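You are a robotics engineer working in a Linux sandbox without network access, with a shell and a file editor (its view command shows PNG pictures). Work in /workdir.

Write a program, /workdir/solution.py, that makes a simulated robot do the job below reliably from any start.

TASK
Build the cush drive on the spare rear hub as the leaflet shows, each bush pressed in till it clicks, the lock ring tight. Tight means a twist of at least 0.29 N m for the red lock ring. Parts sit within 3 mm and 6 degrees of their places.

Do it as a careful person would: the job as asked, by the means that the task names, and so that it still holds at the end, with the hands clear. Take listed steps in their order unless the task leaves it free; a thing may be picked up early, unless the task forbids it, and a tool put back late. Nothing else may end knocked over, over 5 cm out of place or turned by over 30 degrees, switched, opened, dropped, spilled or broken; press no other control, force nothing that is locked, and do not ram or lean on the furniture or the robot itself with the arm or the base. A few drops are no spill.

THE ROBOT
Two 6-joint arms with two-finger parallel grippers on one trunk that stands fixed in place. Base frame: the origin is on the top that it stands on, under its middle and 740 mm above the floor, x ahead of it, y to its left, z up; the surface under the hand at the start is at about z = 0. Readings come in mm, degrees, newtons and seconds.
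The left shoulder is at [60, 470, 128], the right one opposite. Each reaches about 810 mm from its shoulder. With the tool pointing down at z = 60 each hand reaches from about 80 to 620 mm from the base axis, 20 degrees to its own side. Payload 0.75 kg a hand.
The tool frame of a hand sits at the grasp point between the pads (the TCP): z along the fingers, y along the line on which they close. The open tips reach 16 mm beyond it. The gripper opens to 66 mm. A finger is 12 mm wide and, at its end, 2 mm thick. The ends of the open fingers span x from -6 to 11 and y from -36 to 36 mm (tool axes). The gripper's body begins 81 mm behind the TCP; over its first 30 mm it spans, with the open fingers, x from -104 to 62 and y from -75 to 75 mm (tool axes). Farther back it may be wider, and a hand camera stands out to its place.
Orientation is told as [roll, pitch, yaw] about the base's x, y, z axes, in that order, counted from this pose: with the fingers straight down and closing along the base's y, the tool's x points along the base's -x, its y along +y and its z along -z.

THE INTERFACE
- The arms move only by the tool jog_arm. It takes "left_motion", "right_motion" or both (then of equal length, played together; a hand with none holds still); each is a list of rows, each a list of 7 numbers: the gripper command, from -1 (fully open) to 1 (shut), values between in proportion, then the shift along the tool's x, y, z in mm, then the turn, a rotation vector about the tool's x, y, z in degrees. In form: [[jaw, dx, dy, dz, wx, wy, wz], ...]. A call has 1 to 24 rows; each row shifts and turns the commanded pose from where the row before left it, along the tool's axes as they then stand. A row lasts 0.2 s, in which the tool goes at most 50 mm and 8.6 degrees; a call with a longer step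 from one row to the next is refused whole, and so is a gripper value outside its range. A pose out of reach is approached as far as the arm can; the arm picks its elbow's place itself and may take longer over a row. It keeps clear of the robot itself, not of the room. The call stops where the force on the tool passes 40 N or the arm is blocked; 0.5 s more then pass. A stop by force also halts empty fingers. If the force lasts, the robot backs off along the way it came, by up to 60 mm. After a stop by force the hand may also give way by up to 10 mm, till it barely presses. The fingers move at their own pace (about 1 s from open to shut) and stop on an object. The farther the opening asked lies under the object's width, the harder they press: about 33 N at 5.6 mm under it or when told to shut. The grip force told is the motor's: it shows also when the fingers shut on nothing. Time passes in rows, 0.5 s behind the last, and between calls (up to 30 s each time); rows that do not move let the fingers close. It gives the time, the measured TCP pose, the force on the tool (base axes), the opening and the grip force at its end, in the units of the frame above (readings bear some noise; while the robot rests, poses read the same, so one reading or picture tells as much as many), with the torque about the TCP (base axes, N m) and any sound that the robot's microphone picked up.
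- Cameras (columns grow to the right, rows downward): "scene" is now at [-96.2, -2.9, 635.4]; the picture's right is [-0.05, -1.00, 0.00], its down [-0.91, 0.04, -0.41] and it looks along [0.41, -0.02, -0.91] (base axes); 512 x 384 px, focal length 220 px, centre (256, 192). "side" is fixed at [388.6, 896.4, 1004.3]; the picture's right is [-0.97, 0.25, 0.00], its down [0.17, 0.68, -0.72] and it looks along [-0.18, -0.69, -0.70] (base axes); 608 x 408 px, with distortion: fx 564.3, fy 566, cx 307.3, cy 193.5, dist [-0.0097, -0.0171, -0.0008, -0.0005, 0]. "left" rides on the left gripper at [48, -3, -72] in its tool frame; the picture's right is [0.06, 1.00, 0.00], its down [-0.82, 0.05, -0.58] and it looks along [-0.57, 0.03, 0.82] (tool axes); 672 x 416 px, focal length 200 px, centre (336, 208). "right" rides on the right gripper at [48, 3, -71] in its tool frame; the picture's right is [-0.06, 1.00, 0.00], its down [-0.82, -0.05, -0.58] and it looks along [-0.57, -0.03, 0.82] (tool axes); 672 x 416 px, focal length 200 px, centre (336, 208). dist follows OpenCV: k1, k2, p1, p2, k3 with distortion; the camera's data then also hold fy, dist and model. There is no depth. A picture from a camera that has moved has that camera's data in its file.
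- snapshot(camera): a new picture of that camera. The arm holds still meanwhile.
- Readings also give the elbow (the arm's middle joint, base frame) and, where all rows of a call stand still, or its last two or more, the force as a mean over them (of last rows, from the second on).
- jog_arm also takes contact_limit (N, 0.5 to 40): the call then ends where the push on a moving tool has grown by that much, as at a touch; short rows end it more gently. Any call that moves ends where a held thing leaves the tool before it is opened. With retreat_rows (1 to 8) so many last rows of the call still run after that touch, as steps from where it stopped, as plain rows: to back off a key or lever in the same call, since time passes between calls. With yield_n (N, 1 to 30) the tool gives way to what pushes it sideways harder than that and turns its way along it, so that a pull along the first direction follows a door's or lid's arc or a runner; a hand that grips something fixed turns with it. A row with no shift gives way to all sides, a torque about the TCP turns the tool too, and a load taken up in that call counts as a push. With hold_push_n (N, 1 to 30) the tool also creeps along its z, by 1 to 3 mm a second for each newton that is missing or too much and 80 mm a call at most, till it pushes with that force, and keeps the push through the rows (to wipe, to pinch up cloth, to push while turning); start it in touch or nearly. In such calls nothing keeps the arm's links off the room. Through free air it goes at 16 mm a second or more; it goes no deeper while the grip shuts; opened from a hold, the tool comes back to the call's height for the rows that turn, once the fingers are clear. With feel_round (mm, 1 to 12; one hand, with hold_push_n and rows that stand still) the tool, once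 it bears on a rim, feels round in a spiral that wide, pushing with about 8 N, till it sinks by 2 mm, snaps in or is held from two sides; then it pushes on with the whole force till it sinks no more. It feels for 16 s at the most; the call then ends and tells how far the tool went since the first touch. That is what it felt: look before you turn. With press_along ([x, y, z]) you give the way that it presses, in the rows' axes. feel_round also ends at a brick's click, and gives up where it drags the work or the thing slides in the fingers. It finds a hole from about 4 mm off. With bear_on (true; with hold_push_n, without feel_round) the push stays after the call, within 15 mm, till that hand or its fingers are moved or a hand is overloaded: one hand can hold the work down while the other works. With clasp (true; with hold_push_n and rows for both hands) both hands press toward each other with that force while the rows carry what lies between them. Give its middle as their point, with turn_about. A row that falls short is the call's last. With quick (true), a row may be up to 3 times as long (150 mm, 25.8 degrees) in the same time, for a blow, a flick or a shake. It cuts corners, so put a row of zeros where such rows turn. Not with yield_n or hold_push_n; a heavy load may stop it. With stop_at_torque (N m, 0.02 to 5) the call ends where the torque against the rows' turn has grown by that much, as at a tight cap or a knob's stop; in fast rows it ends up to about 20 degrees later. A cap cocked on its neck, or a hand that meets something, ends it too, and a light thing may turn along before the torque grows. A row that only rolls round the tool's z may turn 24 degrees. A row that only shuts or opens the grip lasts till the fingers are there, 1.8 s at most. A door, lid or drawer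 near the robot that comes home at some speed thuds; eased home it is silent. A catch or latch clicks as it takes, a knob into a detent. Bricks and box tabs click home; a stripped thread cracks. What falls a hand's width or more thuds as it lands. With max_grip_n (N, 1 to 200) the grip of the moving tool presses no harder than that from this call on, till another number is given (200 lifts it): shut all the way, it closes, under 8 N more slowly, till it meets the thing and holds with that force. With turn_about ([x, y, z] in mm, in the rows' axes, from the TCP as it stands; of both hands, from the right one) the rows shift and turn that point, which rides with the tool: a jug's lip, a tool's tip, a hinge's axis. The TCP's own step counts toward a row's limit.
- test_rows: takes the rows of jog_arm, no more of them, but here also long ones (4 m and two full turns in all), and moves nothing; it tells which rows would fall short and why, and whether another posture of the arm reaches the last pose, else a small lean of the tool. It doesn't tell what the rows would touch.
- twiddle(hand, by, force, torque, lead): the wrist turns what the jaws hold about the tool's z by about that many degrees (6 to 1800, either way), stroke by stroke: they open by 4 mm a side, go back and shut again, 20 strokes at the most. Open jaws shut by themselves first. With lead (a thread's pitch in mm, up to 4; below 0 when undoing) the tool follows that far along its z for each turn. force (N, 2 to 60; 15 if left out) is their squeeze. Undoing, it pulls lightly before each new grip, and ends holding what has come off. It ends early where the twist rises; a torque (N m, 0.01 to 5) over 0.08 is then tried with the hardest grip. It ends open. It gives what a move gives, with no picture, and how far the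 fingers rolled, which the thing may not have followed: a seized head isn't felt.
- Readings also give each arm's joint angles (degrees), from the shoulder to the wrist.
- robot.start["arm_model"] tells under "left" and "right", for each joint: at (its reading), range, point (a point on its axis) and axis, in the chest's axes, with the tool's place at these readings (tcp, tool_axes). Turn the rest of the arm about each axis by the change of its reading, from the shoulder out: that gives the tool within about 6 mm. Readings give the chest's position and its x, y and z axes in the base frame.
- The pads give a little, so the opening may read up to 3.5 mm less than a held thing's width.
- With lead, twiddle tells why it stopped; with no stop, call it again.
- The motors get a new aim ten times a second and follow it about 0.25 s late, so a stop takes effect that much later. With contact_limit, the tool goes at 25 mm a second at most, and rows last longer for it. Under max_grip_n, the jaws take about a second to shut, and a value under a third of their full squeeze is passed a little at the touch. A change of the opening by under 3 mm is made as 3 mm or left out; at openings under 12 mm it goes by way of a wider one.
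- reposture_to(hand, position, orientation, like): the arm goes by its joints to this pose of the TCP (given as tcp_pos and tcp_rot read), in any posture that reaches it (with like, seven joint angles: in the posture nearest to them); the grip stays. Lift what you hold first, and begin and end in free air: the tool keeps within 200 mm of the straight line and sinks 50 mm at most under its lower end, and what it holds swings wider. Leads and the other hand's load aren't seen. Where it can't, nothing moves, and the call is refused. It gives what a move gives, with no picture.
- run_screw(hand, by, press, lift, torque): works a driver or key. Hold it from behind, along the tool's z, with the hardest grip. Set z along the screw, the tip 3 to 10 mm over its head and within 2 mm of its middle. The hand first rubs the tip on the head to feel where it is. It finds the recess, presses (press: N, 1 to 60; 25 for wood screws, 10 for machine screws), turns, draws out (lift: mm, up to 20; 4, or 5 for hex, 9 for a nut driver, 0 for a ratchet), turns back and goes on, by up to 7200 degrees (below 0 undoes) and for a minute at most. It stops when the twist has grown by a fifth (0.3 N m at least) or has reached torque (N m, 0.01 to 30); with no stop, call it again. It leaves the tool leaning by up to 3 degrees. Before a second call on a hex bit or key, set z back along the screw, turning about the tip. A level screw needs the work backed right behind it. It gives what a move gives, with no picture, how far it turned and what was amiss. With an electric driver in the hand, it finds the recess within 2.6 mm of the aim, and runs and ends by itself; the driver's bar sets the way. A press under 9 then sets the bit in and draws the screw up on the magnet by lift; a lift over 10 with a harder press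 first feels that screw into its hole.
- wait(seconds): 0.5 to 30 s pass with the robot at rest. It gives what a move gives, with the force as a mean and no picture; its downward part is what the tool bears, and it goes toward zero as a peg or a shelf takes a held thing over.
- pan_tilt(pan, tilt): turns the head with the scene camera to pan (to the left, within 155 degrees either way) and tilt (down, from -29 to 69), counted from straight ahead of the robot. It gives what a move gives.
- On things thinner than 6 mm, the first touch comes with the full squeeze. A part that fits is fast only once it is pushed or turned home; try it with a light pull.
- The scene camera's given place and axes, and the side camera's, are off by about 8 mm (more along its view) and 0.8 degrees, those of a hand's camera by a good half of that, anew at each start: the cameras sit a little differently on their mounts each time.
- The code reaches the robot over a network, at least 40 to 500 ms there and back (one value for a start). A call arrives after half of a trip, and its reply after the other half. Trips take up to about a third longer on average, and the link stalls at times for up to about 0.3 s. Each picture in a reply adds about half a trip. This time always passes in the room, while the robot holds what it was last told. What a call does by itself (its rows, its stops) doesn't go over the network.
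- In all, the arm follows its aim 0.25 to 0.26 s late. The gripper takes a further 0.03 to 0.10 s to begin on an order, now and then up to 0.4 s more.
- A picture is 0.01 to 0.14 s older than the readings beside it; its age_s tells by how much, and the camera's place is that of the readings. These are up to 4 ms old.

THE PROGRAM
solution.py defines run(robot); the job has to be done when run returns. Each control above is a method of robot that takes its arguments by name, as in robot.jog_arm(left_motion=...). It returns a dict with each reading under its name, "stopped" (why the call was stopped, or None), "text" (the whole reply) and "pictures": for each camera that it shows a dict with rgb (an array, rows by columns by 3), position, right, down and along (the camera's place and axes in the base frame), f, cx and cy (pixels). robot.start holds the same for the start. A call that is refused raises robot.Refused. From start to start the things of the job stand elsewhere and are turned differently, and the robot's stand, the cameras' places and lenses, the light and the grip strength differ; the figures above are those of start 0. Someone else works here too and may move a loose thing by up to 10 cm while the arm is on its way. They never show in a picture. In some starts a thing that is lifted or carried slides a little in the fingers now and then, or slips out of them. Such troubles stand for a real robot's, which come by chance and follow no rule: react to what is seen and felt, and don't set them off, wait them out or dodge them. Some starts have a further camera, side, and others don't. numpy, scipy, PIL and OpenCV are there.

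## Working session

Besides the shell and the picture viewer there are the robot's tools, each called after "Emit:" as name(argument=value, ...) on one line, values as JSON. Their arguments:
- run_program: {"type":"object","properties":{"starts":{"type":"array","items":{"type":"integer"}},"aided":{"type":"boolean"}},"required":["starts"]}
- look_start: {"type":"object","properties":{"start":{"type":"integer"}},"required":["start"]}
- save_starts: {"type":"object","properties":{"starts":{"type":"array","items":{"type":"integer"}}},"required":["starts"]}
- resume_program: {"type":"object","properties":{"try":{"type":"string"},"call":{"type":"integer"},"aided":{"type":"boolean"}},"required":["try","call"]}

Start 0 reads:
clock: 0.0
left_tcp_pos: [256.7, 135.9, 299.4]
left_tcp_rot: [0.6, 0.3, 0.0]
left_ft_force: [0.2, 0.3, 0.2]
left_torque: [0.03, 0.03, -0.03]
left_gripper_width: 66.1
left_gripper_force: 0.1
left_joint angles: [59.5, 8.2, 0.0, 65.8, 0.0, 106.7, 59.5]
left_elbow: [112.0, 382.0, 417.0]
right_tcp_pos: [285.9, -53.8, 299.5]
right_tcp_rot: [-0.5, 0.3, 0.0]
right_ft_force: [-1.2, -2.0, -1.8]
right_torque: [0.04, -0.01, -0.02]
right_gripper_width: 66.1
right_gripper_force: 0.1
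right_joint angles: [61.5, 35.5, 0.0, 22.0, 0.0, 123.1, 61.5]
right_elbow: [166.1, -274.1, 338.1]
chest position: [0.2, -0.1, 127.8]
chest axes: [[1.0, 0.0, 0.0], [0.0, 1.0, 0.0], [0.0, 0.0, 1.0]]
head pan, tilt: [-2.6, 65.9]
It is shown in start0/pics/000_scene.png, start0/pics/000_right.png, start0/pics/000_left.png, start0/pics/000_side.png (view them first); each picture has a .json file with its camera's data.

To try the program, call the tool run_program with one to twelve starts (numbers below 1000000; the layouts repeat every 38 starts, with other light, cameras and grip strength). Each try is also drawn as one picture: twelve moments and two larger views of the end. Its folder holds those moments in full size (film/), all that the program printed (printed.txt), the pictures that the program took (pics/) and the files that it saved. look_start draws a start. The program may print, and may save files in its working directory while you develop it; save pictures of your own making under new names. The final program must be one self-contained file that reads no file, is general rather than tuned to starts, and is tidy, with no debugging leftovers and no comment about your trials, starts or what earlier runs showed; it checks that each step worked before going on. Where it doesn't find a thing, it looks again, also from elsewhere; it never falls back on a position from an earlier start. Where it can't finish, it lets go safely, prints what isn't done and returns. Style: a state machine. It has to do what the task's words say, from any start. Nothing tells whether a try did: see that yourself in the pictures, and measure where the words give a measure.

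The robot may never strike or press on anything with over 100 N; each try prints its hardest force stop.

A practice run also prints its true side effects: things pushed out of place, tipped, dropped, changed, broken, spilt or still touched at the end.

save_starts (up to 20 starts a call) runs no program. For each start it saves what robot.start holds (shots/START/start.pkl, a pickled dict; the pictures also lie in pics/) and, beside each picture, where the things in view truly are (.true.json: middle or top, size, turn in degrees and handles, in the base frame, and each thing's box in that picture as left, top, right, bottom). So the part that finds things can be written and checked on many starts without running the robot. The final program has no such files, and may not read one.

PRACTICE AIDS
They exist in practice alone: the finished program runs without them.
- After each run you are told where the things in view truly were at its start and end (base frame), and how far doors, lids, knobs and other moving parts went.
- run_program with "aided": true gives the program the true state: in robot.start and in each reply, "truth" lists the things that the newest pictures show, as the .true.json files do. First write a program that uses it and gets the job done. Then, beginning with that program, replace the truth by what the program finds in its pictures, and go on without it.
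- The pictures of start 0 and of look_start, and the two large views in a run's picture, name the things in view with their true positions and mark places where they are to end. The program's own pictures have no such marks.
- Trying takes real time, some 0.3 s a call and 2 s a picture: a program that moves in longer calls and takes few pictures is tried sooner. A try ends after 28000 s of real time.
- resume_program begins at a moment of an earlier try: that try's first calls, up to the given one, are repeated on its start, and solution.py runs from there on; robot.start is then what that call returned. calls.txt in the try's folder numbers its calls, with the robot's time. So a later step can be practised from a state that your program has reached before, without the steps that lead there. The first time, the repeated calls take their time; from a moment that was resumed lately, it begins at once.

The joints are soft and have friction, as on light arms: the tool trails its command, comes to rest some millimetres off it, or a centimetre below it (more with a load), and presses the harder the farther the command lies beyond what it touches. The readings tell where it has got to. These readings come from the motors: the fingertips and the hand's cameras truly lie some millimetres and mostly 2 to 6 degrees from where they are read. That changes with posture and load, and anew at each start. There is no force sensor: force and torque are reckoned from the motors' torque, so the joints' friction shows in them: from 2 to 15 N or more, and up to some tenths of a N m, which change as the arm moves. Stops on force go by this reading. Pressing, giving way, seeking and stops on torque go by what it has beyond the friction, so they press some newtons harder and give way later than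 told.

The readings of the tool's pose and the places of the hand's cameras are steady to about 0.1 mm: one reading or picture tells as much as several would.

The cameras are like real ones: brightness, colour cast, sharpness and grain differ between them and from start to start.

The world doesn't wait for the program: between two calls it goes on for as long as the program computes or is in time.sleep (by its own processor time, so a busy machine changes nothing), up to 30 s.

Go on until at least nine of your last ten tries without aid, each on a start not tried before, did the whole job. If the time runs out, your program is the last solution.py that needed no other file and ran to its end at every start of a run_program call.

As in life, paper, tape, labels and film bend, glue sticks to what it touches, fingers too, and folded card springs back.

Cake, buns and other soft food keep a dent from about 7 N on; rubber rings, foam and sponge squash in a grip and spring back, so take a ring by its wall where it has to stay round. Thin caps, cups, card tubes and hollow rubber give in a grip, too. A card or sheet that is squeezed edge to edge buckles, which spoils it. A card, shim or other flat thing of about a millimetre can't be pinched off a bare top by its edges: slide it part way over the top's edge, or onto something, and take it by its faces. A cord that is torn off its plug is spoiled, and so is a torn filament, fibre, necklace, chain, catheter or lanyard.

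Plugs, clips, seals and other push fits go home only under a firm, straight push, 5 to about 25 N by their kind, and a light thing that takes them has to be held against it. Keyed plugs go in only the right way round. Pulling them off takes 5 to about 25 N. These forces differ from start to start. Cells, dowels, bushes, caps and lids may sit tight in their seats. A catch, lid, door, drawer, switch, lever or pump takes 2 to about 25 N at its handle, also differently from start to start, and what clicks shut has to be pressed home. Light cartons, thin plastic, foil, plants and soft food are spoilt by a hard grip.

```bash
cd /workdir; ls -laR . | head -60; cat start0/pics/*.json; nproc; free -g; python3 -c "import cv2, scipy, numpy; print(cv2.__version__, scipy.__version__, numpy.__version__)"
```

```text
.:
total 16
drwxr-xr-x  4 agent agent 4096 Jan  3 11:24 .
drwxr-xr-x 22 root  root  4096 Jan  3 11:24 ..
drwxr-xr-x  2 agent agent 4096 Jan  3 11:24 pics
drwxr-xr-x  3 agent agent 4096 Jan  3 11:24 start0

./pics:
total 8
drwxr-xr-x 2 agent agent 4096 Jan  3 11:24 .
drwxr-xr-x 4 agent agent 4096 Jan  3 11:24 ..

./start0:
total 12
drwxr-xr-x 3 agent agent 4096 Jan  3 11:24 .
drwxr-xr-x 4 agent agent 4096 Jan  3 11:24 ..
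drwxr-xr-x 2 agent agent 4096 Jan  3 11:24 pics

./start0/pics:
total 1520
drwxr-xr-x 2 agent agent   4096 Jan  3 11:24 .
drwxr-xr-x 3 agent agent   4096 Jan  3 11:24 ..
-rw-r--r-- 1 agent agent    193 Jan  1  1970 000_left.json
-rw-r--r-- 1 agent agent 447942 Jan  1  1970 000_left.png
-rw-r--r-- 1 agent agent    196 Jan  1  1970 000_right.json
-rw-r--r-- 1 agent agent 397155 Jan  1  1970 000_right.png
-rw-r--r-- 1 agent agent    194 Jan  1  1970 000_scene.json
-rw-r--r-- 1 agent agent 312457 Jan  1  1970 000_scene.png
-rw-r--r-- 1 agent agent    277 Jan  1  1970 000_side.json
-rw-r--r-- 1 agent agent 365424 Jan  1  1970 000_side.png
{"position": [209.8, 131.9, 372.7], "right": [-0.0581, 0.9983, 0.0106], "down": [0.8202, 0.0417, 0.5705], "along": [0.569, 0.0418, -0.8213], "f": 200.0, "cx": 336.0, "cy": 208.0, "age_s": 0.03}{"position": [237.9, -50.4, 372.0], "right": [0.0606, 0.9981, -0.0084], "down": [0.8198, -0.0449, 0.5708], "along": [0.5694, -0.0415, -0.821], "f": 200.0, "cx": 336.0, "cy": 208.0, "age_s": 0.029}{"position": [-96.2, -2.9, 635.4], "right": [-0.0455, -0.999, 0.0], "down": [-0.9119, 0.0416, -0.4083], "along": [0.4079, -0.0186, -0.9128], "f": 219.8, "cx": 256.0, "cy": 192.0, "age_s": 0.023}{"position": [388.6, 896.4, 1004.3], "right": [-0.9691, 0.2466, 0.0], "down": [0.1719, 0.6756, -0.7169], "along": [-0.1768, -0.6948, -0.6971], "f": 564.3, "cx": 307.3, "cy": 193.5, "fy": 566.0, "dist": [-0.0097, -0.0171, -0.0008, -0.0005, 0], "model": "radial", "age_s": 0.081}2
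               total        used        free      shared  buff/cache   available
Mem:               3           0           3           0           0           3
Swap:              0           0           0
4.12.0 1.16.1 2.3.5
```

View /workdir/start0/pics/000_scene.png

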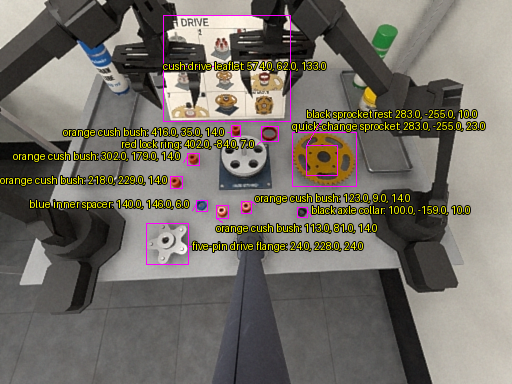

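View /workdir/start0/pics/000_right.png

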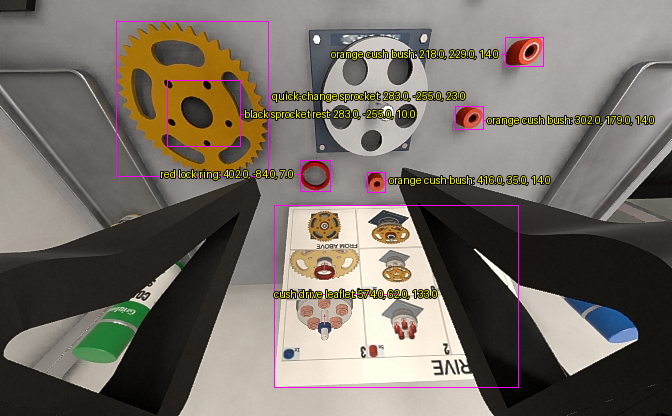

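View /workdir/start0/pics/000_left.png

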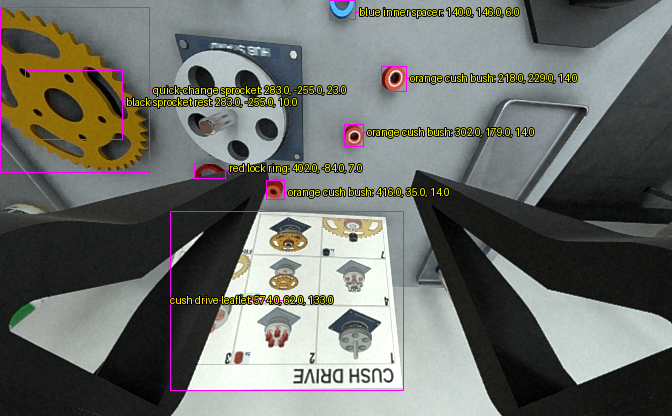

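View /workdir/start0/pics/000_side.png

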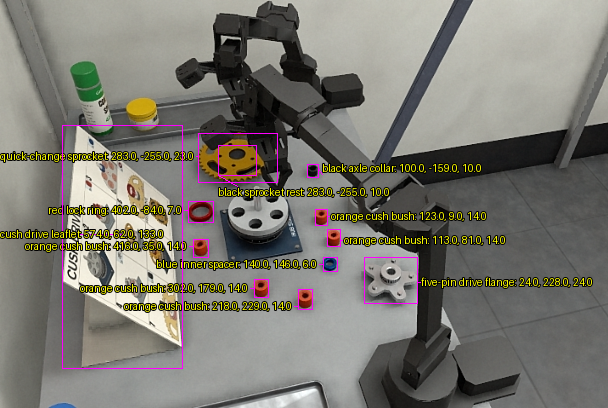

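Emit:
save_starts(starts=[0,1,2,3,4,5,6,7,8,9,10,11,12,13,14,15,16,17,18,19])

```text
shots/0: start.pkl, pics/000_scene.true.json, pics/000_right.true.json, pics/000_left.true.json, pics/000_side.true.json
shots/1: start.pkl, pics/000_scene.true.json, pics/000_right.true.json, pics/000_left.true.json, pics/000_side.true.json
shots/2: start.pkl, pics/000_scene.true.json, pics/000_right.true.json, pics/000_left.true.json, pics/000_side.true.json
shots/3: start.pkl, pics/000_scene.true.json, pics/000_right.true.json, pics/000_left.true.json, pics/000_side.true.json
shots/4: start.pkl, pics/000_scene.true.json, pics/000_right.true.json, pics/000_left.true.json, pics/000_side.true.json
shots/5: start.pkl, pics/000_scene.true.json, pics/000_right.true.json, pics/000_left.true.json, pics/000_side.true.json
shots/6: start.pkl, pics/000_scene.true.json, pics/000_right.true.json, pics/000_left.true.json, pics/000_side.true.json
shots/7: start.pkl, pics/000_scene.true.json, pics/000_right.true.json, pics/000_left.true.json, pics/000_side.true.json
shots/8: start.pkl, pics/000_scene.true.json, pics/000_right.true.json, pics/000_left.true.json, pics/000_side.true.json
shots/9: start.pkl, pics/000_scene.true.json, pics/000_right.true.json, pics/000_left.true.json, pics/000_side.true.json
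shots/10: start.pkl, pics/000_scene.true.json, pics/000_right.true.json, pics/000_left.true.json, pics/000_side.true.json
shots/11: start.pkl, pics/000_scene.true.json, pics/000_right.true.json, pics/000_left.true.json, pics/000_side.true.json
shots/12: start.pkl, pics/000_scene.true.json, pics/000_right.true.json, pics/000_left.true.json, pics/000_side.true.json
shots/13: start.pkl, pics/000_scene.true.json, pics/000_right.true.json, pics/000_left.true.json, pics/000_side.true.json
shots/14: start.pkl, pics/000_scene.true.json, pics/000_right.true.json, pics/000_left.true.json, pics/000_side.true.json
shots/15: start.pkl, pics/000_scene.true.json, pics/000_right.true.json, pics/000_left.true.json, pics/000_side.true.json
shots/16: start.pkl, pics/000_scene.true.json, pics/000_right.true.json, pics/000_left.true.json, pics/000_side.true.json
shots/17: start.pkl, pics/000_scene.true.json, pics/000_right.true.json, pics/000_left.true.json, pics/000_side.true.json
shots/18: start.pkl, pics/000_scene.true.json, pics/000_right.true.json, pics/000_left.true.json, pics/000_side.true.json
shots/19: start.pkl, pics/000_scene.true.json, pics/000_right.true.json, pics/000_left.true.json, pics/000_side.true.json
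```

```bash
cd /workdir; ls -R shots | head -30; cat shots/0/pics/*scene*.true.json; python3 -c "
import pickle
d=pickle.load(open('shots/0/start.pkl','rb'))
for k,v in d.items():
    if k=='pictures':
        for c,p in v.items(): print(c,{a:(b if a!='rgb' else b.shape) for a,b in p.items()})
    else: print(k,':',v)
"
```

```text
shots:
0
1
10
11
12
13
14
15
16
17
18
19
2
3
4
5
6
7
8
9

shots/0:
pics
start.pkl

shots/0/pics:
000_left.json
000_left.png
000_left.true.json
{"time_s": 0.0, "things": [{"name": "blue inner spacer", "centre": [140.0, 146.0, 6.0], "size": [32.0, 32.0, 11.0], "yaw": -68.0, "tilt": 0, "foot_top_z": [0.0, 11.0], "box": [196, 200, 207, 211]}, {"name": "five-pin drive flange", "centre": [24.0, 228.0, 24.0], "size": [114.0, 110.0, 47.0], "yaw": 78.0, "tilt": 0, "foot_top_z": [0.0, 47.0], "box": [146, 223, 188, 264]}, {"name": "quick-change sprocket", "centre": [283.0, -255.0, 23.0], "size": [208.0, 208.0, 6.0], "yaw": -93.0, "tilt": 0, "foot_top_z": [20.0, 26.0], "box": [292, 132, 356, 186]}, {"name": "black axle collar", "centre": [100.0, -159.0, 10.0], "size": [27.0, 27.0, 20.0], "yaw": -33.0, "tilt": 0, "foot_top_z": [0.0, 20.0], "box": [297, 207, 307, 217]}, {"name": "orange cush bush", "centre": [113.0, 81.0, 14.0], "size": [30.0, 30.0, 27.0], "yaw": -37.0, "tilt": 0, "foot_top_z": [0.0, 27.0], "box": [216, 205, 228, 218]}, {"name": "orange cush bush", "centre": [302.0, 179.0, 14.0], "size": [30.0, 30.0, 27.0], "yaw": -173.0, "tilt": 0, "foot_top_z": [0.0, 27.0], "box": [187, 153, 199, 165]}, {"name": "orange cush bush", "centre": [416.0, 35.0, 14.0], "size": [30.0, 30.0, 27.0], "yaw": 44.0, "tilt": 0, "foot_top_z": [0.0, 27.0], "box": [231, 125, 240, 136]}, {"name": "orange cush bush", "centre": [123.0, 9.0, 14.0], "size": [30.0, 30.0, 27.0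], "yaw": -33.0, "tilt": 0, "foot_top_z": [0.0, 27.0], "box": [241, 201, 251, 213]}, {"name": "orange cush bush", "centre": [218.0, 229.0, 14.0], "size": [30.0, 30.0, 27.0], "yaw": -53.0, "tilt": 0, "foot_top_z": [0.0, 27.0], "box": [170, 176, 182, 188]}, {"name": "red lock ring", "centre": [402.0, -84.0, 7.0], "size": [58.0, 58.0, 14.0], "yaw": 152.0, "tilt": 0, "foot_top_z": [0.0, 14.0], "box": [261, 126, 278, 141]}, {"name": "black sprocket rest", "centre": [283.0, -255.0, 10.0], "size": [110.0, 110.0, 20.0], "yaw": -103.0, "tilt": 0, "foot_top_z": [0.0, 20.0], "box": [306, 145, 337, 175]}, {"name": "cush drive leaflet", "centre": [574.0, 62.0, 133.0], "size": [420.0, 193.0, 265.0], "yaw": -91.0, "tilt": 0, "foot_top_z": [0.0, 265.0], "box": [163, 15, 290, 121]}]}stopped : None
text : clock: 0.0
left_tcp_pos: [256.7, 135.9, 299.4]
left_tcp_rot: [0.6, 0.3, 0.0]
left_ft_force: [0.2, 0.3, 0.2]
left_torque: [0.03, 0.03, -0.03]
left_gripper_width: 66.1
left_gripper_force: 0.1
left_joint angles: [59.5, 8.2, 0.0, 65.8, 0.0, 106.7, 59.5]
left_elbow: [112.0, 382.0, 417.0]
right_tcp_pos: [285.9, -53.8, 299.5]
right_tcp_rot: [-0.5, 0.3, 0.0]
right_ft_force: [-1.2, -2.0, -1.8]
right_torque: [0.04, -0.01, -0.02]
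right_gripper_width: 66.1
right_gripper_force: 0.1
right_joint angles: [61.5, 35.5, 0.0, 22.0, 0.0, 123.1, 61.5]
right_elbow: [166.1, -274.1, 338.1]
chest position: [0.2, -0.1, 127.8]
chest axes: [[1.0, 0.0, 0.0], [0.0, 1.0, 0.0], [0.0, 0.0, 1.0]]
head pan, tilt: [-2.6, 65.9]
clock : 0.0
left_tcp_pos : [256.7, 135.9, 299.4]
left_tcp_rot : [0.6, 0.3, 0.0]
left_ft_force : [0.2, 0.3, 0.2]
left_torque : [0.03, 0.03, -0.03]
left_gripper_width : 66.1
left_gripper_force : 0.1
left_joint angles : [59.5, 8.2, 0.0, 65.8, 0.0, 106.7, 59.5]
left_elbow : [112.0, 382.0, 417.0]
right_tcp_pos : [285.9, -53.8, 299.5]
right_tcp_rot : [-0.5, 0.3, 0.0]
right_ft_force : [-1.2, -2.0, -1.8]
right_torque : [0.04, -0.01, -0.02]
right_gripper_width : 66.1
right_gripper_force : 0.1
right_joint angles : [61.5, 35.5, 0.0, 22.0, 0.0, 123.1, 61.5]
right_elbow : [166.1, -274.1, 338.1]
chest position : [0.2, -0.1, 127.8]
chest axes : [[1.0, 0.0, 0.0], [0.0, 1.0, 0.0], [0.0, 0.0, 1.0]]
head pan, tilt : [-2.6, 65.9]
scene {'position': array([-96.2,  -2.9, 635.4]), 'right': array([-0.0455, -0.999 ,  0.    ]), 'down': array([-0.9119,  0.0416, -0.4083]), 'along': array([ 0.4079, -0.0186, -0.9128]), 'f': 219.8, 'cx': 256.0, 'cy': 192.0, 'age_s': 0.023, 'rgb': (384, 512, 3)}
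right {'position': array([237.9, -50.4, 372. ]), 'right': array([ 0.0606,  0.9981, -0.0084]), 'down': array([ 0.8198, -0.0449,  0.5708]), 'along': array([ 0.5694, -0.0415, -0.821 ]), 'f': 200.0, 'cx': 336.0, 'cy': 208.0, 'age_s': 0.029, 'rgb': (416, 672, 3)}
left {'position': array([209.8, 131.9, 372.7]), 'right': array([-0.0581,  0.9983,  0.0106]), 'down': array([0.8202, 0.0417, 0.5705]), 'along': array([ 0.569 ,  0.0418, -0.8213]), 'f': 200.0, 'cx': 336.0, 'cy': 208.0, 'age_s': 0.03, 'rgb': (416, 672, 3)}
side {'position': array([ 388.6,  896.4, 1004.3]), 'right': array([-0.9691,  0.2466,  0.    ]), 'down': array([ 0.1719,  0.6756, -0.7169]), 'along': array([-0.1768, -0.6948, -0.6971]), 'f': 564.3, 'cx': 307.3, 'cy': 193.5, 'fy': 566.0, 'dist': array([-0.0097, -0.0171, -0.0008, -0.0005,  0.    ]), 'model': 'radial', 'age_s': 0.081, 'rgb': (408, 608, 3)}
arm_model : {'left': {'at': [59.53, 8.18, 0.0, 65.81, 0.0, 106.68, 59.46], 'range': [[-175.0, 175.0], [-104.0, 70.0], [0.0, 0.0], [2.0, 178.0], [-175.0, 175.0], [-105.0, 126.0], [-175.0, 175.0]], 'point': [[60.0, 470.0, -48.0], [60.0, 470.0, 0.0], [60.0, 470.0, 0.0], [111.5, 382.4, 288.5], [209.0, 216.7, 343.7], [257.8, 133.9, 371.3], [257.2, 135.0, 266.5]], 'axis': [[0.0, 0.0, -1.0], [0.8619, 0.5071, 0.0], [0.0, 0.0, 0.0], [0.8619, 0.5071, 0.0], [-0.4875, 0.8284, -0.2758], [0.8618, 0.5072, 0.0001], [0.0058, -0.01, 0.9999]], 'slides': [False, False, False, False, False, False, False], 'tcp': [256.7, 135.9, 171.5], 'tool_axes': [[-1.0, 0.0003, 0.005], [0.0004, 1.0, 0.01], [-0.005, 0.01, -0.9999]]}, 'right': {'at': [61.51, 35.47, 0.0, 21.98, 0.05, 123.12, 61.46], 'range': [[-175.0, 175.0], [-104.0, 70.0], [0.0, 0.0], [2.0, 178.0], [-175.0, 175.0], [-105.0, 126.0], [-175.0, 175.0]], 'point': [[60.0, -470.0, -48.0], [60.0,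 -470.0, 0.0], [60.0, -470.0, 0.0], [166.2, -274.4, 209.8], [246.6, -126.2, 317.4], [286.8, -52.1, 371.2], [286.2, -53.0, 266.5]], 'axis': [[0.0, 0.0, 1.0], [-0.8789, 0.477, 0.0], [0.0, 0.0, 0.0], [-0.8789, 0.477, 0.0], [0.402, 0.7408, 0.5381], [-0.8791, 0.4766, 0.0007], [-0.0053, -0.0084, -1.0]], 'slides': [False, False, False, False, False, False, False], 'tcp': [285.8, -53.8, 171.5], 'tool_axes': [[-1.0, -0.0005, 0.0045], [-0.0005, 1.0, -0.0084], [-0.0045, -0.0084, -1.0]]}}
```

Emit:
save_starts(starts=[20,21,22,23,24,25,26,27])

```text
shots/20: start.pkl, pics/000_scene.true.json, pics/000_right.true.json, pics/000_left.true.json, pics/000_side.true.json
shots/21: start.pkl, pics/000_scene.true.json, pics/000_right.true.json, pics/000_left.true.json, pics/000_side.true.json
shots/22: start.pkl, pics/000_scene.true.json, pics/000_right.true.json, pics/000_left.true.json, pics/000_side.true.json
shots/23: start.pkl, pics/000_scene.true.json, pics/000_right.true.json, pics/000_left.true.json, pics/000_side.true.json
shots/24: start.pkl, pics/000_scene.true.json, pics/000_right.true.json, pics/000_left.true.json, pics/000_side.true.json
shots/25: start.pkl, pics/000_scene.true.json, pics/000_right.true.json, pics/000_left.true.json, pics/000_side.true.json
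shots/26: start.pkl, pics/000_scene.true.json, pics/000_right.true.json, pics/000_left.true.json, pics/000_side.true.json
shots/27: start.pkl, pics/000_scene.true.json, pics/000_right.true.json, pics/000_left.true.json, pics/000_side.true.json
```

```bash
cd /workdir; cat > lst.py <<'E'
import json,pickle,glob,sys
import numpy as np
for s in range(28):
    try: d=pickle.load(open(f'shots/{s}/start.pkl','rb'))
    except: continue
    T={}
    for f in glob.glob(f'shots/{s}/pics/*.true.json'):
        for t in json.load(open(f))['things']:
            T[(t['name'],tuple(t['centre']))]=t
    print('== ',s,list(d['pictures']),d['left_tcp_pos'],d['right_tcp_pos'],d['head pan, tilt'],d['chest position'], d['pictures']['scene']['position'], d['pictures']['scene']['f'],d['pictures']['left']['f'])
    print('   ',' | '.join(f"{k[0].split()[-1]} {int(k[1][0])},{int(k[1][1])},{int(k[1][2])} s{int(t['size'][0])}x{int(t['size'][2])}" for k,t in sorted(T.items())))
E
python3 lst.py
```

```text
==  0 ['scene', 'right', 'left', 'side'] [256.7, 135.9, 299.4] [285.9, -53.8, 299.5] [-2.6, 65.9] [0.2, -0.1, 127.8] [-96.2  -2.9 635.4] 219.8 200.0
    collar 100,-159,10 s27x20 | rest 283,-255,10 s110x20 | spacer 140,146,6 s32x11 | leaflet 574,62,133 s420x265 | flange 24,228,24 s114x47 | bush 113,81,14 s30x27 | bush 123,9,14 s30x27 | bush 218,229,14 s30x27 | bush 302,179,14 s30x27 | bush 416,35,14 s30x27 | sprocket 283,-255,23 s208x6 | ring 402,-84,7 s58x14
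==  1 ['scene', 'right', 'left', 'side'] [285.9, 210.1, 300.0] [283.0, -67.5, 298.5] [-8.9, 63.6] [-0.1, -0.1, 128.1] [-93.7 -10.4 638.2] 209.8 200.0
    collar 141,33,10 s27x20 | rest 330,-256,10 s110x20 | spacer 196,211,6 s32x11 | leaflet 620,-116,133 s420x265 | flange 433,-36,24 s114x47 | bush 79,179,14 s30x27 | bush 286,179,14 s30x27 | bush 374,152,14 s30x27 | bush 429,75,14 s30x27 | bush 475,291,14 s30x27 | sprocket 330,-256,23 s208x6 | ring 64,-116,7 s58x14 | pan 530,420,10 s150x20
==  2 ['scene', 'right', 'left', 'side'] [298.6, 191.3, 300.3] [299.9, -470.1, 325.6] [-2.7, 56.5] [0.1, -0.1, 128.0] [-83.8  -3.6 647. ] 242.0 200.0
    can 648,-498,107 s66x205 | tin 528,-501,34 s82x60 | collar 185,-137,10 s27x20 | rest 340,-277,10 s110x20 | spacer 80,73,6 s32x11 | leaflet 643,19,133 s420x265 | flange 399,189,24 s114x47 | bush 114,8,14 s30x27 | bush 205,205,14 s30x27 | bush 254,302,14 s30x27 | bush 366,324,14 s30x27 | bush 488,50,14 s30x27 | sprocket 340,-277,23 s208x6 | ring 474,-58,7 s58x14 | pan 473,-494,10 s150x20 | pan 494,465,10 s150x20
==  3 ['scene', 'right', 'left', 'side'] [321.7, 268.4, 300.4] [279.3, -79.3, 298.0] [-9.2, 63.3] [-0.2, 0.1, 127.8] [-93.4 -10.9 638.5] 242.4 200.0
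    can 695,413,107 s66x205 | collar 78,-147,10 s27x20 | rest 360,-312,10 s110x20 | spacer 207,269,6 s32x11 | leaflet 639,19,133 s420x265 | flange 331,186,24 s114x47 | bush 35,200,14 s30x27 | bush 128,72,14 s30x27 | bush 213,165,14 s30x27 | bush 409,73,14 s30x27 | bush 465,227,14 s30x27 | sprocket 360,-312,23 s208x6 | ring 473,-31,7 s58x14 | pan 521,430,10 s150x20
==  4 ['scene', 'right', 'left', 'side'] [271.9, 102.5, 299.2] [260.2, -129.0, 299.1] [-3.8, 65.6] [-0.2, -0.0, 127.9] [-95.8  -4.2 635.9] 257.2 200.0
    collar 160,88,10 s27x20 | rest 343,-285,10 s110x20 | spacer 257,91,6 s32x11 | leaflet 623,-100,133 s420x265 | flange 374,260,24 s114x47 | bush -2,215,14 s30x27 | bush 130,-83,14 s30x27 | bush 212,243,14 s30x27 | bush 401,71,14 s30x27 | bush 425,-2,14 s30x27 | sprocket 343,-285,23 s208x6 | ring 92,-314,7 s58x14
==  5 ['scene', 'right', 'left', 'side'] [299.6, 189.4, 300.1] [283.3, -64.8, 297.7] [-4.8, 60.4] [0.1, 0.0, 128.2] [-88.9  -6.  641.9] 261.0 200.0
    collar 314,-374,10 s27x20 | rest 360,-201,10 s110x20 | spacer 401,293,6 s32x11 | leaflet 617,75,133 s420x265 | flange 325,170,24 s114x47 | bush 118,25,14 s30x27 | bush 142,-159,14 s30x27 | bush 156,92,14 s30x27 | bush 400,-1,14 s30x27 | bush 443,89,14 s30x27 | sprocket 360,-201,23 s208x6 | ring 139,-257,7 s58x14 | pan 460,437,10 s150x20
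==  6 ['scene', 'right', 'left', 'side'] [267.0, 114.1, 299.3] [259.2, -130.6, 299.4] [6.4, 64.3] [0.1, 0.1, 127.9] [-94.4   7.4 637.3] 192.5 200.0
    collar 222,-261,10 s27x20 | rest 389,-254,10 s110x20 | spacer 349,167,6 s32x11 | leaflet 608,52,133 s420x265 | flange 142,319,24 s114x47 | bush 97,40,14 s30x27 | bush 107,-40,14 s30x27 | bush 160,-137,14 s30x27 | bush 277,216,14 s30x27 | bush 413,212,14 s30x27 | sprocket 389,-254,23 s208x6 | ring 228,-152,7 s58x14
==  7 ['scene', 'right', 'left', 'side'] [275.2, 224.4, 300.0] [300.4, -469.8, 326.0] [7.7, 63.9] [0.0, 0.0, 128.2] [-93.9   8.9 637.7] 263.8 200.0
    can 629,-495,107 s66x205 | tin 509,-493,34 s82x60 | collar 124,-149,10 s27x20 | rest 347,-196,10 s110x20 | spacer 386,315,6 s32x11 | flange 308,204,24 s114x47 | bush 94,-17,14 s30x27 | bush 106,229,14 s30x27 | bush 161,147,14 s30x27 | bush 167,258,14 s30x27 | bush 489,5,14 s30x27 | sprocket 347,-196,23 s208x6 | ring 200,-139,7 s58x14 | pan 454,-484,10 s150x20
==  8 ['scene', 'right', 'left', 'side'] [345.8, 310.1, 299.2] [300.1, -469.9, 325.4] [-0.2, 68.8] [-0.1, 0.1, 127.9] [-1.003e+02 -2.000e-01  6.324e+02] 237.9 200.0
    can 670,524,107 s66x205 | can 609,-434,107 s66x205 | tin 489,-431,34 s82x60 | collar 416,-3,10 s27x20 | spacer 291,382,6 s32x11 | leaflet 619,31,133 s420x265 | flange 274,239,24 s114x47 | bush 94,342,14 s30x27 | bush 116,171,14 s30x27 | bush 388,63,14 s30x27 | bush 432,200,14 s30x27 | bush 462,79,14 s30x27 | sprocket 362,-155,23 s208x6 | ring 76,-280,7 s58x14 | pan 435,-423,10 s150x20 | pan 496,535,10 s150x20
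==  9 ['scene', 'right', 'left', 'side'] [309.4, 173.9, 298.8] [285.2, -56.1, 298.0] [-2.0, 66.1] [0.1, -0.0, 128.1] [-96.5  -2.2 635.3] 196.8 200.0
    collar 410,-118,10 s27x20 | rest 318,-259,10 s110x20 | spacer 101,190,6 s32x11 | leaflet 618,1,133 s420x265 | flange 282,307,24 s114x47 | bush 118,41,14 s30x27 | bush 162,119,14 s30x27 | bush 416,102,14 s30x27 | bush 427,-14,14 s30x27 | bush 468,207,14 s30x27 | sprocket 318,-259,23 s208x6 | ring 167,-140,7 s58x14
==  10 ['scene', 'right', 'left', 'side'] [260.6, 127.9, 299.1] [278.4, -81.3, 298.3] [-1.0, 63.8] [-0.1, -0.0, 127.9] [-93.1  -1.1 638. ] 259.8 200.0
    collar 312,-400,10 s27x20 | rest 345,-233,10 s110x20 | spacer 91,39,6 s32x11 | leaflet 605,-110,133 s420x265 | flange 423,122,24 s114x47 | bush 138,270,14 s30x27 | bush 243,223,14 s30x27 | bush 337,258,14 s30x27 | bush 391,-51,14 s30x27 | bush 399,255,14 s30x27 | sprocket 345,-233,23 s208x6 | ring 110,-37,7 s58x14
==  11 ['scene', 'right', 'left', 'side'] [261.0, 125.9, 299.1] [275.4, -94.3, 298.8] [-2.9, 65.8] [-0.2, 0.0, 128.0] [-96.1  -3.2 635.6] 224.6 200.0
    collar 81,-76,10 s27x20 | rest 364,-235,10 s110x20 | spacer 407,99,6 s32x11 | leaflet 610,42,133 s420x265 | flange 408,247,24 s114x47 | bush -31,172,14 s30x27 | bush 124,128,14 s30x27 | bush 126,38,14 s30x27 | bush 464,145,14 s30x27 | bush 466,-28,14 s30x27 | sprocket 364,-235,23 s208x6 | ring 174,-192,7 s58x14
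==  12 ['scene', 'right', 'left', 'side'] [300.0, 190.2, 299.7] [282.3, -68.3, 297.2] [-7.1, 60.4] [-0.0, 0.0, 128.1] [-89.2  -8.8 641.9] 198.3 200.0
    collar 46,-251,10 s27x20 | rest 359,-166,10 s110x20 | spacer 213,242,6 s32x11 | leaflet 625,50,133 s420x265 | flange 342,247,24 s114x47 | bush 136,28,14 s30x27 | bush 146,95,14 s30x27 | bush 188,-102,14 s30x27 | bush 274,130,14 s30x27 | bush 401,106,14 s30x27 | sprocket 359,-166,23 s208x6 | ring 241,-340,7 s58x14
==  13 ['scene', 'right', 'left', 'side'] [320.5, 360.9, 299.9] [300.2, -469.7, 325.5] [-1.4, 64.0] [-0.1, -0.1, 127.9] [-93.6  -1.7 637.6] 192.8 200.0
    can 622,518,107 s66x205 | can 667,-441,107 s66x205 | tin 547,-452,34 s82x60 | collar 152,-80,10 s27x20 | rest 333,-177,10 s110x20 | spacer 166,330,6 s32x11 | flange 379,214,24 s114x47 | bush 147,16,14 s30x27 | bush 154,199,14 s30x27 | bush 238,200,14 s30x27 | bush 409,330,14 s30x27 | bush 414,77,14 s30x27 | sprocket 333,-177,23 s208x6 | ring 301,-303,7 s58x14 | pan 447,509,10 s150x20 | pan 492,-449,10 s150x20
==  14 ['scene', 'right', 'left', 'side'] [396.7, 469.5, 294.1] [277.5, -220.8, 299.6] [-13.8, 56.5] [-0.1, -0.2, 128.0] [-85.9 -18.2 647. ] 250.4 200.0
    can 599,426,107 s66x205 | collar 16,-279,10 s27x20 | rest 318,-316,10 s110x20 | spacer 108,-41,6 s32x11 | leaflet 591,-55,133 s420x265 | flange 347,159,24 s114x47 | bush 131,-154,14 s30x27 | bush 186,218,14 s30x27 | bush 187,98,14 s30x27 | bush 396,3,14 s30x27 | bush 419,-56,14 s30x27 | sprocket 318,-316,23 s208x6 | ring 188,-325,7 s58x14 | pan 424,422,10 s150x20
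==  15 ['scene', 'right', 'left', 'side'] [289.8, 351.5, 300.6] [300.2, -469.8, 325.7] [5.1, 64.5] [0.1, 0.0, 128.0] [-94.5   5.8 637. ] 264.5 200.0
    can 608,530,107 s66x205 | can 632,-430,107 s66x205 | tin 512,-438,34 s82x60 | collar 87,-106,10 s27x20 | rest 353,-194,10 s110x20 | spacer 103,281,6 s32x11 | flange 355,186,24 s114x47 | bush 14,280,14 s30x27 | bush 96,78,14 s30x27 | bush 184,221,14 s30x27 | bush 245,350,14 s30x27 | bush 390,31,14 s30x27 | sprocket 353,-194,23 s208x6 | ring 79,-261,7 s58x14 | pan 433,526,10 s150x20 | pan 457,-434,10 s150x20
==  16 ['scene', 'right', 'left', 'side'] [292.9, 299.8, 343.0] [300.3, -470.1, 325.6] [12.4, 54.0] [-0.1, -0.1, 128.1] [-82.6  17.  650.4] 247.3 200.0
    can 597,-456,107 s66x205 | tin 477,-447,34 s82x60 | collar 134,-252,10 s27x20 | rest 336,-188,10 s110x20 | spacer 373,196,6 s32x11 | flange 355,308,24 s114x47 | bush 148,91,14 s30x27 | bush 166,227,14 s30x27 | bush 232,298,14 s30x27 | bush 420,16,14 s30x27 | bush 455,286,14 s30x27 | sprocket 336,-188,23 s208x6 | ring 176,-62,7 s58x14 | pan 423,-436,10 s150x20
==  17 ['scene', 'right', 'left', 'side'] [253.9, 140.4, 327.8] [272.7, -99.8, 297.4] [-6.8, 61.7] [0.1, -0.2, 128.0] [-90.8  -8.3 640.4] 264.2 200.0
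    collar 253,-226,10 s27x20 | rest 397,-235,10 s110x20 | spacer 462,3,6 s32x11 | leaflet 639,-9,133 s420x265 | flange 393,221,24 s114x47 | bush 122,80,14 s30x27 | bush 145,-82,14 s30x27 | bush 166,206,14 s30x27 | bush 191,122,14 s30x27 | bush 290,211,14 s30x27 | sprocket 397,-235,23 s208x6 | ring 45,-157,7 s58x14
==  18 ['scene', 'right', 'left', 'side'] [260.2, 130.2, 299.2] [268.2, -110.9, 298.6] [-18.0, 62.7] [0.0, 0.2, 128.0] [-95.1 -21.1 639.1] 231.0 200.0
    collar 101,-137,10 s27x20 | rest 365,-348,10 s110x20 | spacer 173,196,6 s32x11 | leaflet 625,-112,133 s420x265 | flange 393,183,24 s114x47 | bush 193,55,14 s30x27 | bush 194,269,14 s30x27 | bush 247,183,14 s30x27 | bush 262,39,14 s30x27 | bush 384,45,14 s30x27 | sprocket 365,-348,23 s208x6 | ring 443,-78,7 s58x14
==  19 ['scene', 'right', 'left', 'side'] [307.3, 176.3, 298.5] [276.8, -88.7, 298.5] [8.1, 64.8] [-0.0, -0.2, 127.9] [-95.2   9.3 636.7] 196.0 200.0
    collar 115,-118,10 s27x20 | rest 277,-214,10 s110x20 | spacer 396,284,6 s32x11 | leaflet 589,-56,133 s420x265 | flange 339,183,24 s114x47 | bush 124,-8,14 s30x27 | bush 166,93,14 s30x27 | bush 208,313,14 s30x27 | bush 219,108,14 s30x27 | bush 419,61,14 s30x27 | sprocket 277,-214,23 s208x6 | ring 420,-72,7 s58x14 | pan 503,434,10 s150x20
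==  20 ['scene', 'right', 'left', 'side'] [332.4, 329.8, 299.3] [300.5, -469.6, 325.3] [8.6, 65.9] [0.0, -0.1, 128.1] [-96.9   9.5 635.5] 220.8 200.0
    can 690,511,107 s66x205 | can 622,-447,107 s66x205 | tin 502,-443,34 s82x60 | collar 152,-223,10 s27x20 | spacer 44,224,6 s32x11 | flange 374,326,24 s114x47 | bush 167,33,14 s30x27 | bush 186,241,14 s30x27 | bush 256,222,14 s30x27 | bush 390,185,14 s30x27 | bush 435,70,14 s30x27 | sprocket 374,-154,23 s208x6 | ring 111,-97,7 s58x14 | pan 447,-434,10 s150x20 | pan 515,523,10 s150x20
==  21 ['scene', 'right', 'left', 'side'] [274.1, 374.9, 332.3] [300.1, -469.8, 325.8] [15.3, 60.5] [-0.0, -0.2, 128.0] [-91.3  18.8 641.9] 245.9 200.0
    can 587,548,107 s66x205 | can 649,-410,107 s66x205 | tin 530,-423,34 s82x60 | collar 83,-193,10 s27x20 | spacer 3,170,6 s32x11 | flange 367,270,24 s114x47 | bush 72,340,14 s30x27 | bush 79,19,14 s30x27 | bush 152,174,14 s30x27 | bush 275,171,14 s30x27 | bush 380,74,14 s30x27 | sprocket 361,-145,23 s208x6 | ring 182,-137,7 s58x14 | pan 413,537,10 s150x20 | pan 474,-421,10 s150x20
==  22 ['scene', 'right', 'left', 'side'] [295.0, 197.4, 299.5] [300.4, -470.1, 326.1] [4.6, 67.9] [-0.3, -0.1, 128.3] [-99.2   4.9 633.3] 200.5 200.0
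    can 628,-477,107 s66x205 | tin 508,-479,34 s82x60 | collar 40,-166,10 s27x20 | rest 347,-218,10 s110x20 | spacer 127,228,6 s32x11 | leaflet 613,-33,133 s420x265 | flange 423,142,24 s114x47 | bush 123,57,14 s30x27 | bush 310,144,14 s30x27 | bush 338,304,14 s30x27 | bush 424,255,14 s30x27 | bush 443,-32,14 s30x27 | sprocket 347,-218,23 s208x6 | ring 132,-158,7 s58x14 | pan 453,-472,10 s150x20
==  23 ['scene', 'right', 'left', 'side'] [318.8, 272.2, 300.0] [300.5, -470.2, 325.8] [-8.0, 64.1] [0.1, 0.1, 127.8] [-94.3  -9.2 637.5] 212.4 200.0
    can 618,452,107 s66x205 | can 595,-508,107 s66x205 | tin 475,-510,34 s82x60 | collar 323,-135,10 s27x20 | rest 278,-293,10 s110x20 | spacer 351,113,6 s32x11 | flange 390,230,24 s114x47 | bush 98,-43,14 s30x27 | bush 131,174,14 s30x27 | bush 181,145,14 s30x27 | bush 244,210,14 s30x27 | bush 263,309,14 s30x27 | sprocket 278,-293,23 s208x6 | ring 95,58,7 s58x14 | pan 420,-503,10 s150x20 | pan 443,456,10 s150x20
==  24 ['scene', 'right', 'left', 'side'] [279.4, 217.9, 300.2] [300.1, -469.7, 325.6] [3.7, 65.1] [-0.0, 0.1, 128.0] [-95.2   4.2 636.3] 191.4 200.0
    can 597,-509,107 s66x205 | tin 477,-506,34 s82x60 | collar 440,-24,10 s27x20 | rest 354,-251,10 s110x20 | spacer 323,353,6 s32x11 | leaflet 613,71,133 s420x265 | flange 379,153,24 s114x47 | bush 66,111,14 s30x27 | bush 94,51,14 s30x27 | bush 110,164,14 s30x27 | bush 158,11,14 s30x27 | bush 230,144,14 s30x27 | sprocket 354,-251,23 s208x6 | ring 94,-73,7 s58x14 | pan 422,-497,10 s150x20 | pan 489,461,10 s150x20
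==  25 ['scene', 'right', 'left', 'side'] [283.2, 213.4, 299.5] [286.4, -49.5, 300.6] [0.3, 65.5] [-0.1, -0.2, 128.1] [-9.560e+01  3.000e-01  6.359e+02] 244.2 200.0
    collar 182,-136,10 s27x20 | rest 338,-204,10 s110x20 | spacer 392,-35,6 s32x11 | leaflet 592,-37,133 s420x265 | flange 365,198,24 s114x47 | bush 46,146,14 s30x27 | bush 85,66,14 s30x27 | bush 105,206,14 s30x27 | bush 252,191,14 s30x27 | bush 306,320,14 s30x27 | sprocket 338,-204,23 s208x6 | ring 16,-110,7 s58x14 | pan 438,463,10 s150x20
==  26 ['scene', 'right', 'left', 'side'] [317.6, 409.7, 343.2] [300.0, -470.2, 326.3] [-5.7, 60.5] [0.1, -0.1, 128.0] [-89.1  -7.1 641.9] 210.1 200.0
    can 596,568,107 s66x205 | tin 582,-404,34 s82x60 | collar 107,-60,10 s27x20 | spacer 157,99,6 s32x11 | flange 356,245,24 s114x47 | bush 156,226,14 s30x27 | bush 175,170,14 s30x27 | bush 248,275,14 s30x27 | bush 357,373,14 s30x27 | bush 406,118,14 s30x27 | sprocket 397,-159,23 s208x6 | ring 486,83,7 s58x14 | pan 422,549,10 s150x20 | pan 527,-405,10 s150x20
==  27 ['scene', 'right', 'left', 'side'] [300.6, 188.4, 298.9] [300.0, -470.1, 326.3] [4.5, 62.1] [0.1, -0.0, 128.0] [-91.1   5.5 639.9] 209.5 200.0
    tin 583,-447,34 s82x60 | collar 42,-189,10 s27x20 | rest 400,-237,10 s110x20 | spacer 147,330,6 s32x11 | leaflet 618,112,133 s420x265 | flange 312,235,24 s114x47 | bush 149,91,14 s30x27 | bush 186,263,14 s30x27 | bush 231,-135,14 s30x27 | bush 423,76,14 s30x27 | bush 450,-31,14 s30x27 | sprocket 400,-237,23 s208x6 | ring 414,-110,7 s58x14 | pan 528,-448,10 s150x20
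```

```bash
cd /workdir; cat > mont.py <<'E'
import sys,cv2,numpy as np
# mont.py out cols scale files...
out=sys.argv[1];cols=int(sys.argv[2]);sc=float(sys.argv[3]);fs=sys.argv[4:]
ims=[cv2.imread(f) for f in fs]
ims=[cv2.resize(i,None,fx=sc,fy=sc,interpolation=cv2.INTER_CUBIC if sc>1 else cv2.INTER_AREA) for i in ims]
h=max(i.shape[0] for i in ims);w=max(i.shape[1] for i in ims)
rows=(len(ims)+cols-1)//cols
M=np.zeros((rows*h,cols*w,3),np.uint8)
for k,i in enumerate(ims):
    r,c=divmod(k,cols);M[r*h:r*h+i.shape[0],c*w:c*w+i.shape[1]]=i
    cv2.putText(M,'/'.join(fs[k].split('/')[-3:])[-40:],(c*w+3,r*h+12),cv2.FONT_HERSHEY_SIMPLEX,0.4,(0,255,255),1)
cv2.imwrite(out,M)
E
python3 mont.py pics/m.png 3 1 shots/{1,2,3,4,5,7,8,13,14}/pics/000_scene.png
```

```text
(no output)
```

View /workdir/pics/m.png

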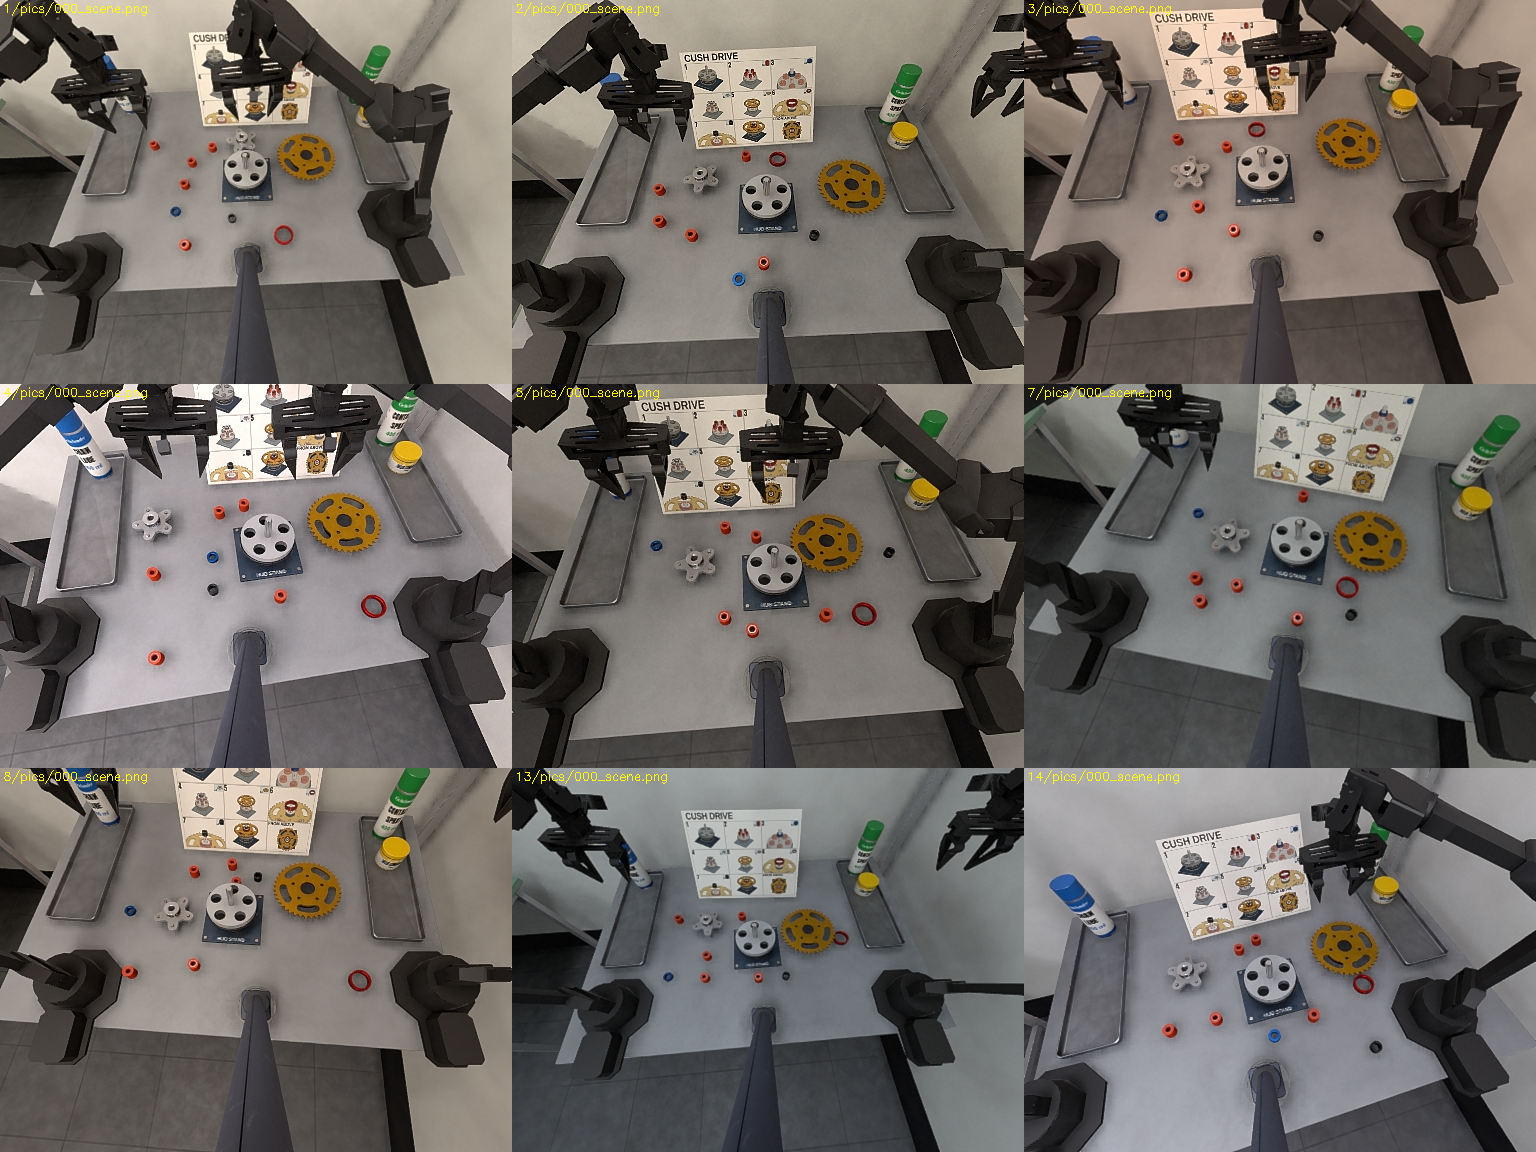

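```bash
cd /workdir; mkdir -p dev; cat > dev/base0.py <<'E'
import numpy as np, os, pickle
from scipy.spatial.transform import Rotation as Rot
R0=np.diag([-1.,1.,-1.])
def rpy(r): return Rot.from_euler('xyz',r,degrees=True).as_matrix()@R0
class Arm:
    def __init__(s,robot,side):
        s.r=robot;s.side=side;s.last=robot.start;s.jaw=-1
        s.cp,s.cR=s.pose()
    def pose(s):
        return np.array(s.last[s.side+'_tcp_pos'],float),rpy(s.last[s.side+'_tcp_rot'])
    def rows(s,p,R,step=40,rstep=8,p0=None,R0_=None):
        p0=s.cp if p0 is None else p0;Ra=s.cR if R0_ is None else R0_
        rv=Rot.from_matrix(Ra.T@R).as_rotvec(degrees=True)
        n=int(max(1,np.ceil(np.linalg.norm(p-p0)/step),np.ceil(np.linalg.norm(rv)/rstep)))
        out=[];Rc=Ra
        for i in range(n):
            d=Rc.T@(p-p0)/n
            out.append([s.jaw,*map(float,d),*map(float,rv/n)])
            Rc=Rc@Rot.from_rotvec(rv/n,degrees=True).as_matrix()
        return out
    def go(s,p,R,step=40,**kw):
        p=np.array(p,float)
        rows=s.rows(p,R,step)
        for i in range(0,len(rows),24):
            s.last=s.r.jog_arm(**{s.side+'_motion':rows[i:i+24]},**kw)
        s.cp,s.cR=p,R
        q,Q=s.pose()
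        print(s.side,'go',p.round(1),'err',(q-p).round(1),Rot.from_matrix(Q@R.T).as_rotvec(degrees=True).round(1),'F',s.last[s.side+'_ft_force'],s.last['stopped'],'t',s.last['clock'],list(s.last['pictures']))
        return s.last
E
cat dev/base0.py > solution.py; cat >> solution.py <<'E'
def run(robot):
    print(os.getcwd(), os.listdir('.'), os.path.exists('/workdir/dev'))
    print(dir(robot))
    L=Arm(robot,'left');Rr=Arm(robot,'right')
    Rr.go([300,-400,320],rpy([0,0,0]))
    print(Rr.last['text'])
    print(Rr.last.keys())
    for z,x in ((250,500),(170,460),(95,420)):
        for y in (200,62,-75):
            L.go([x,y,z],rpy([0,-25,0]))
            r=robot.snapshot(camera='left')
    print(r['text'],r.keys())
    L.go([300,100,300],rpy([0,0,0]))
    for p in ([280,0,200],[300,0,160],[270,0,140]):
        L.go(p,rpy([0,0,0]))
        r=robot.snapshot(camera='left')
    L.go([200,200,200],rpy([0,0,0]))
    for p in ([218,229,100],[218,229,60],[140,146,60],[100,200,110],[40,228,90]):
        L.go(p,rpy([0,0,0]))
        r=robot.snapshot(camera='left')
    L.go([200,300,250],rpy([0,0,0]))
    for p in ([283,-255,150],[283,-255,80],[402,-84,120],[402,-84,50],[380,-100,200],[100,-159,200],[100,-159,60]):
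        Rr.go(p,rpy([0,0,0]))
        r=robot.snapshot(camera='right')
    r=robot.snapshot(camera='scene')
E
```

```text
(no output)
```

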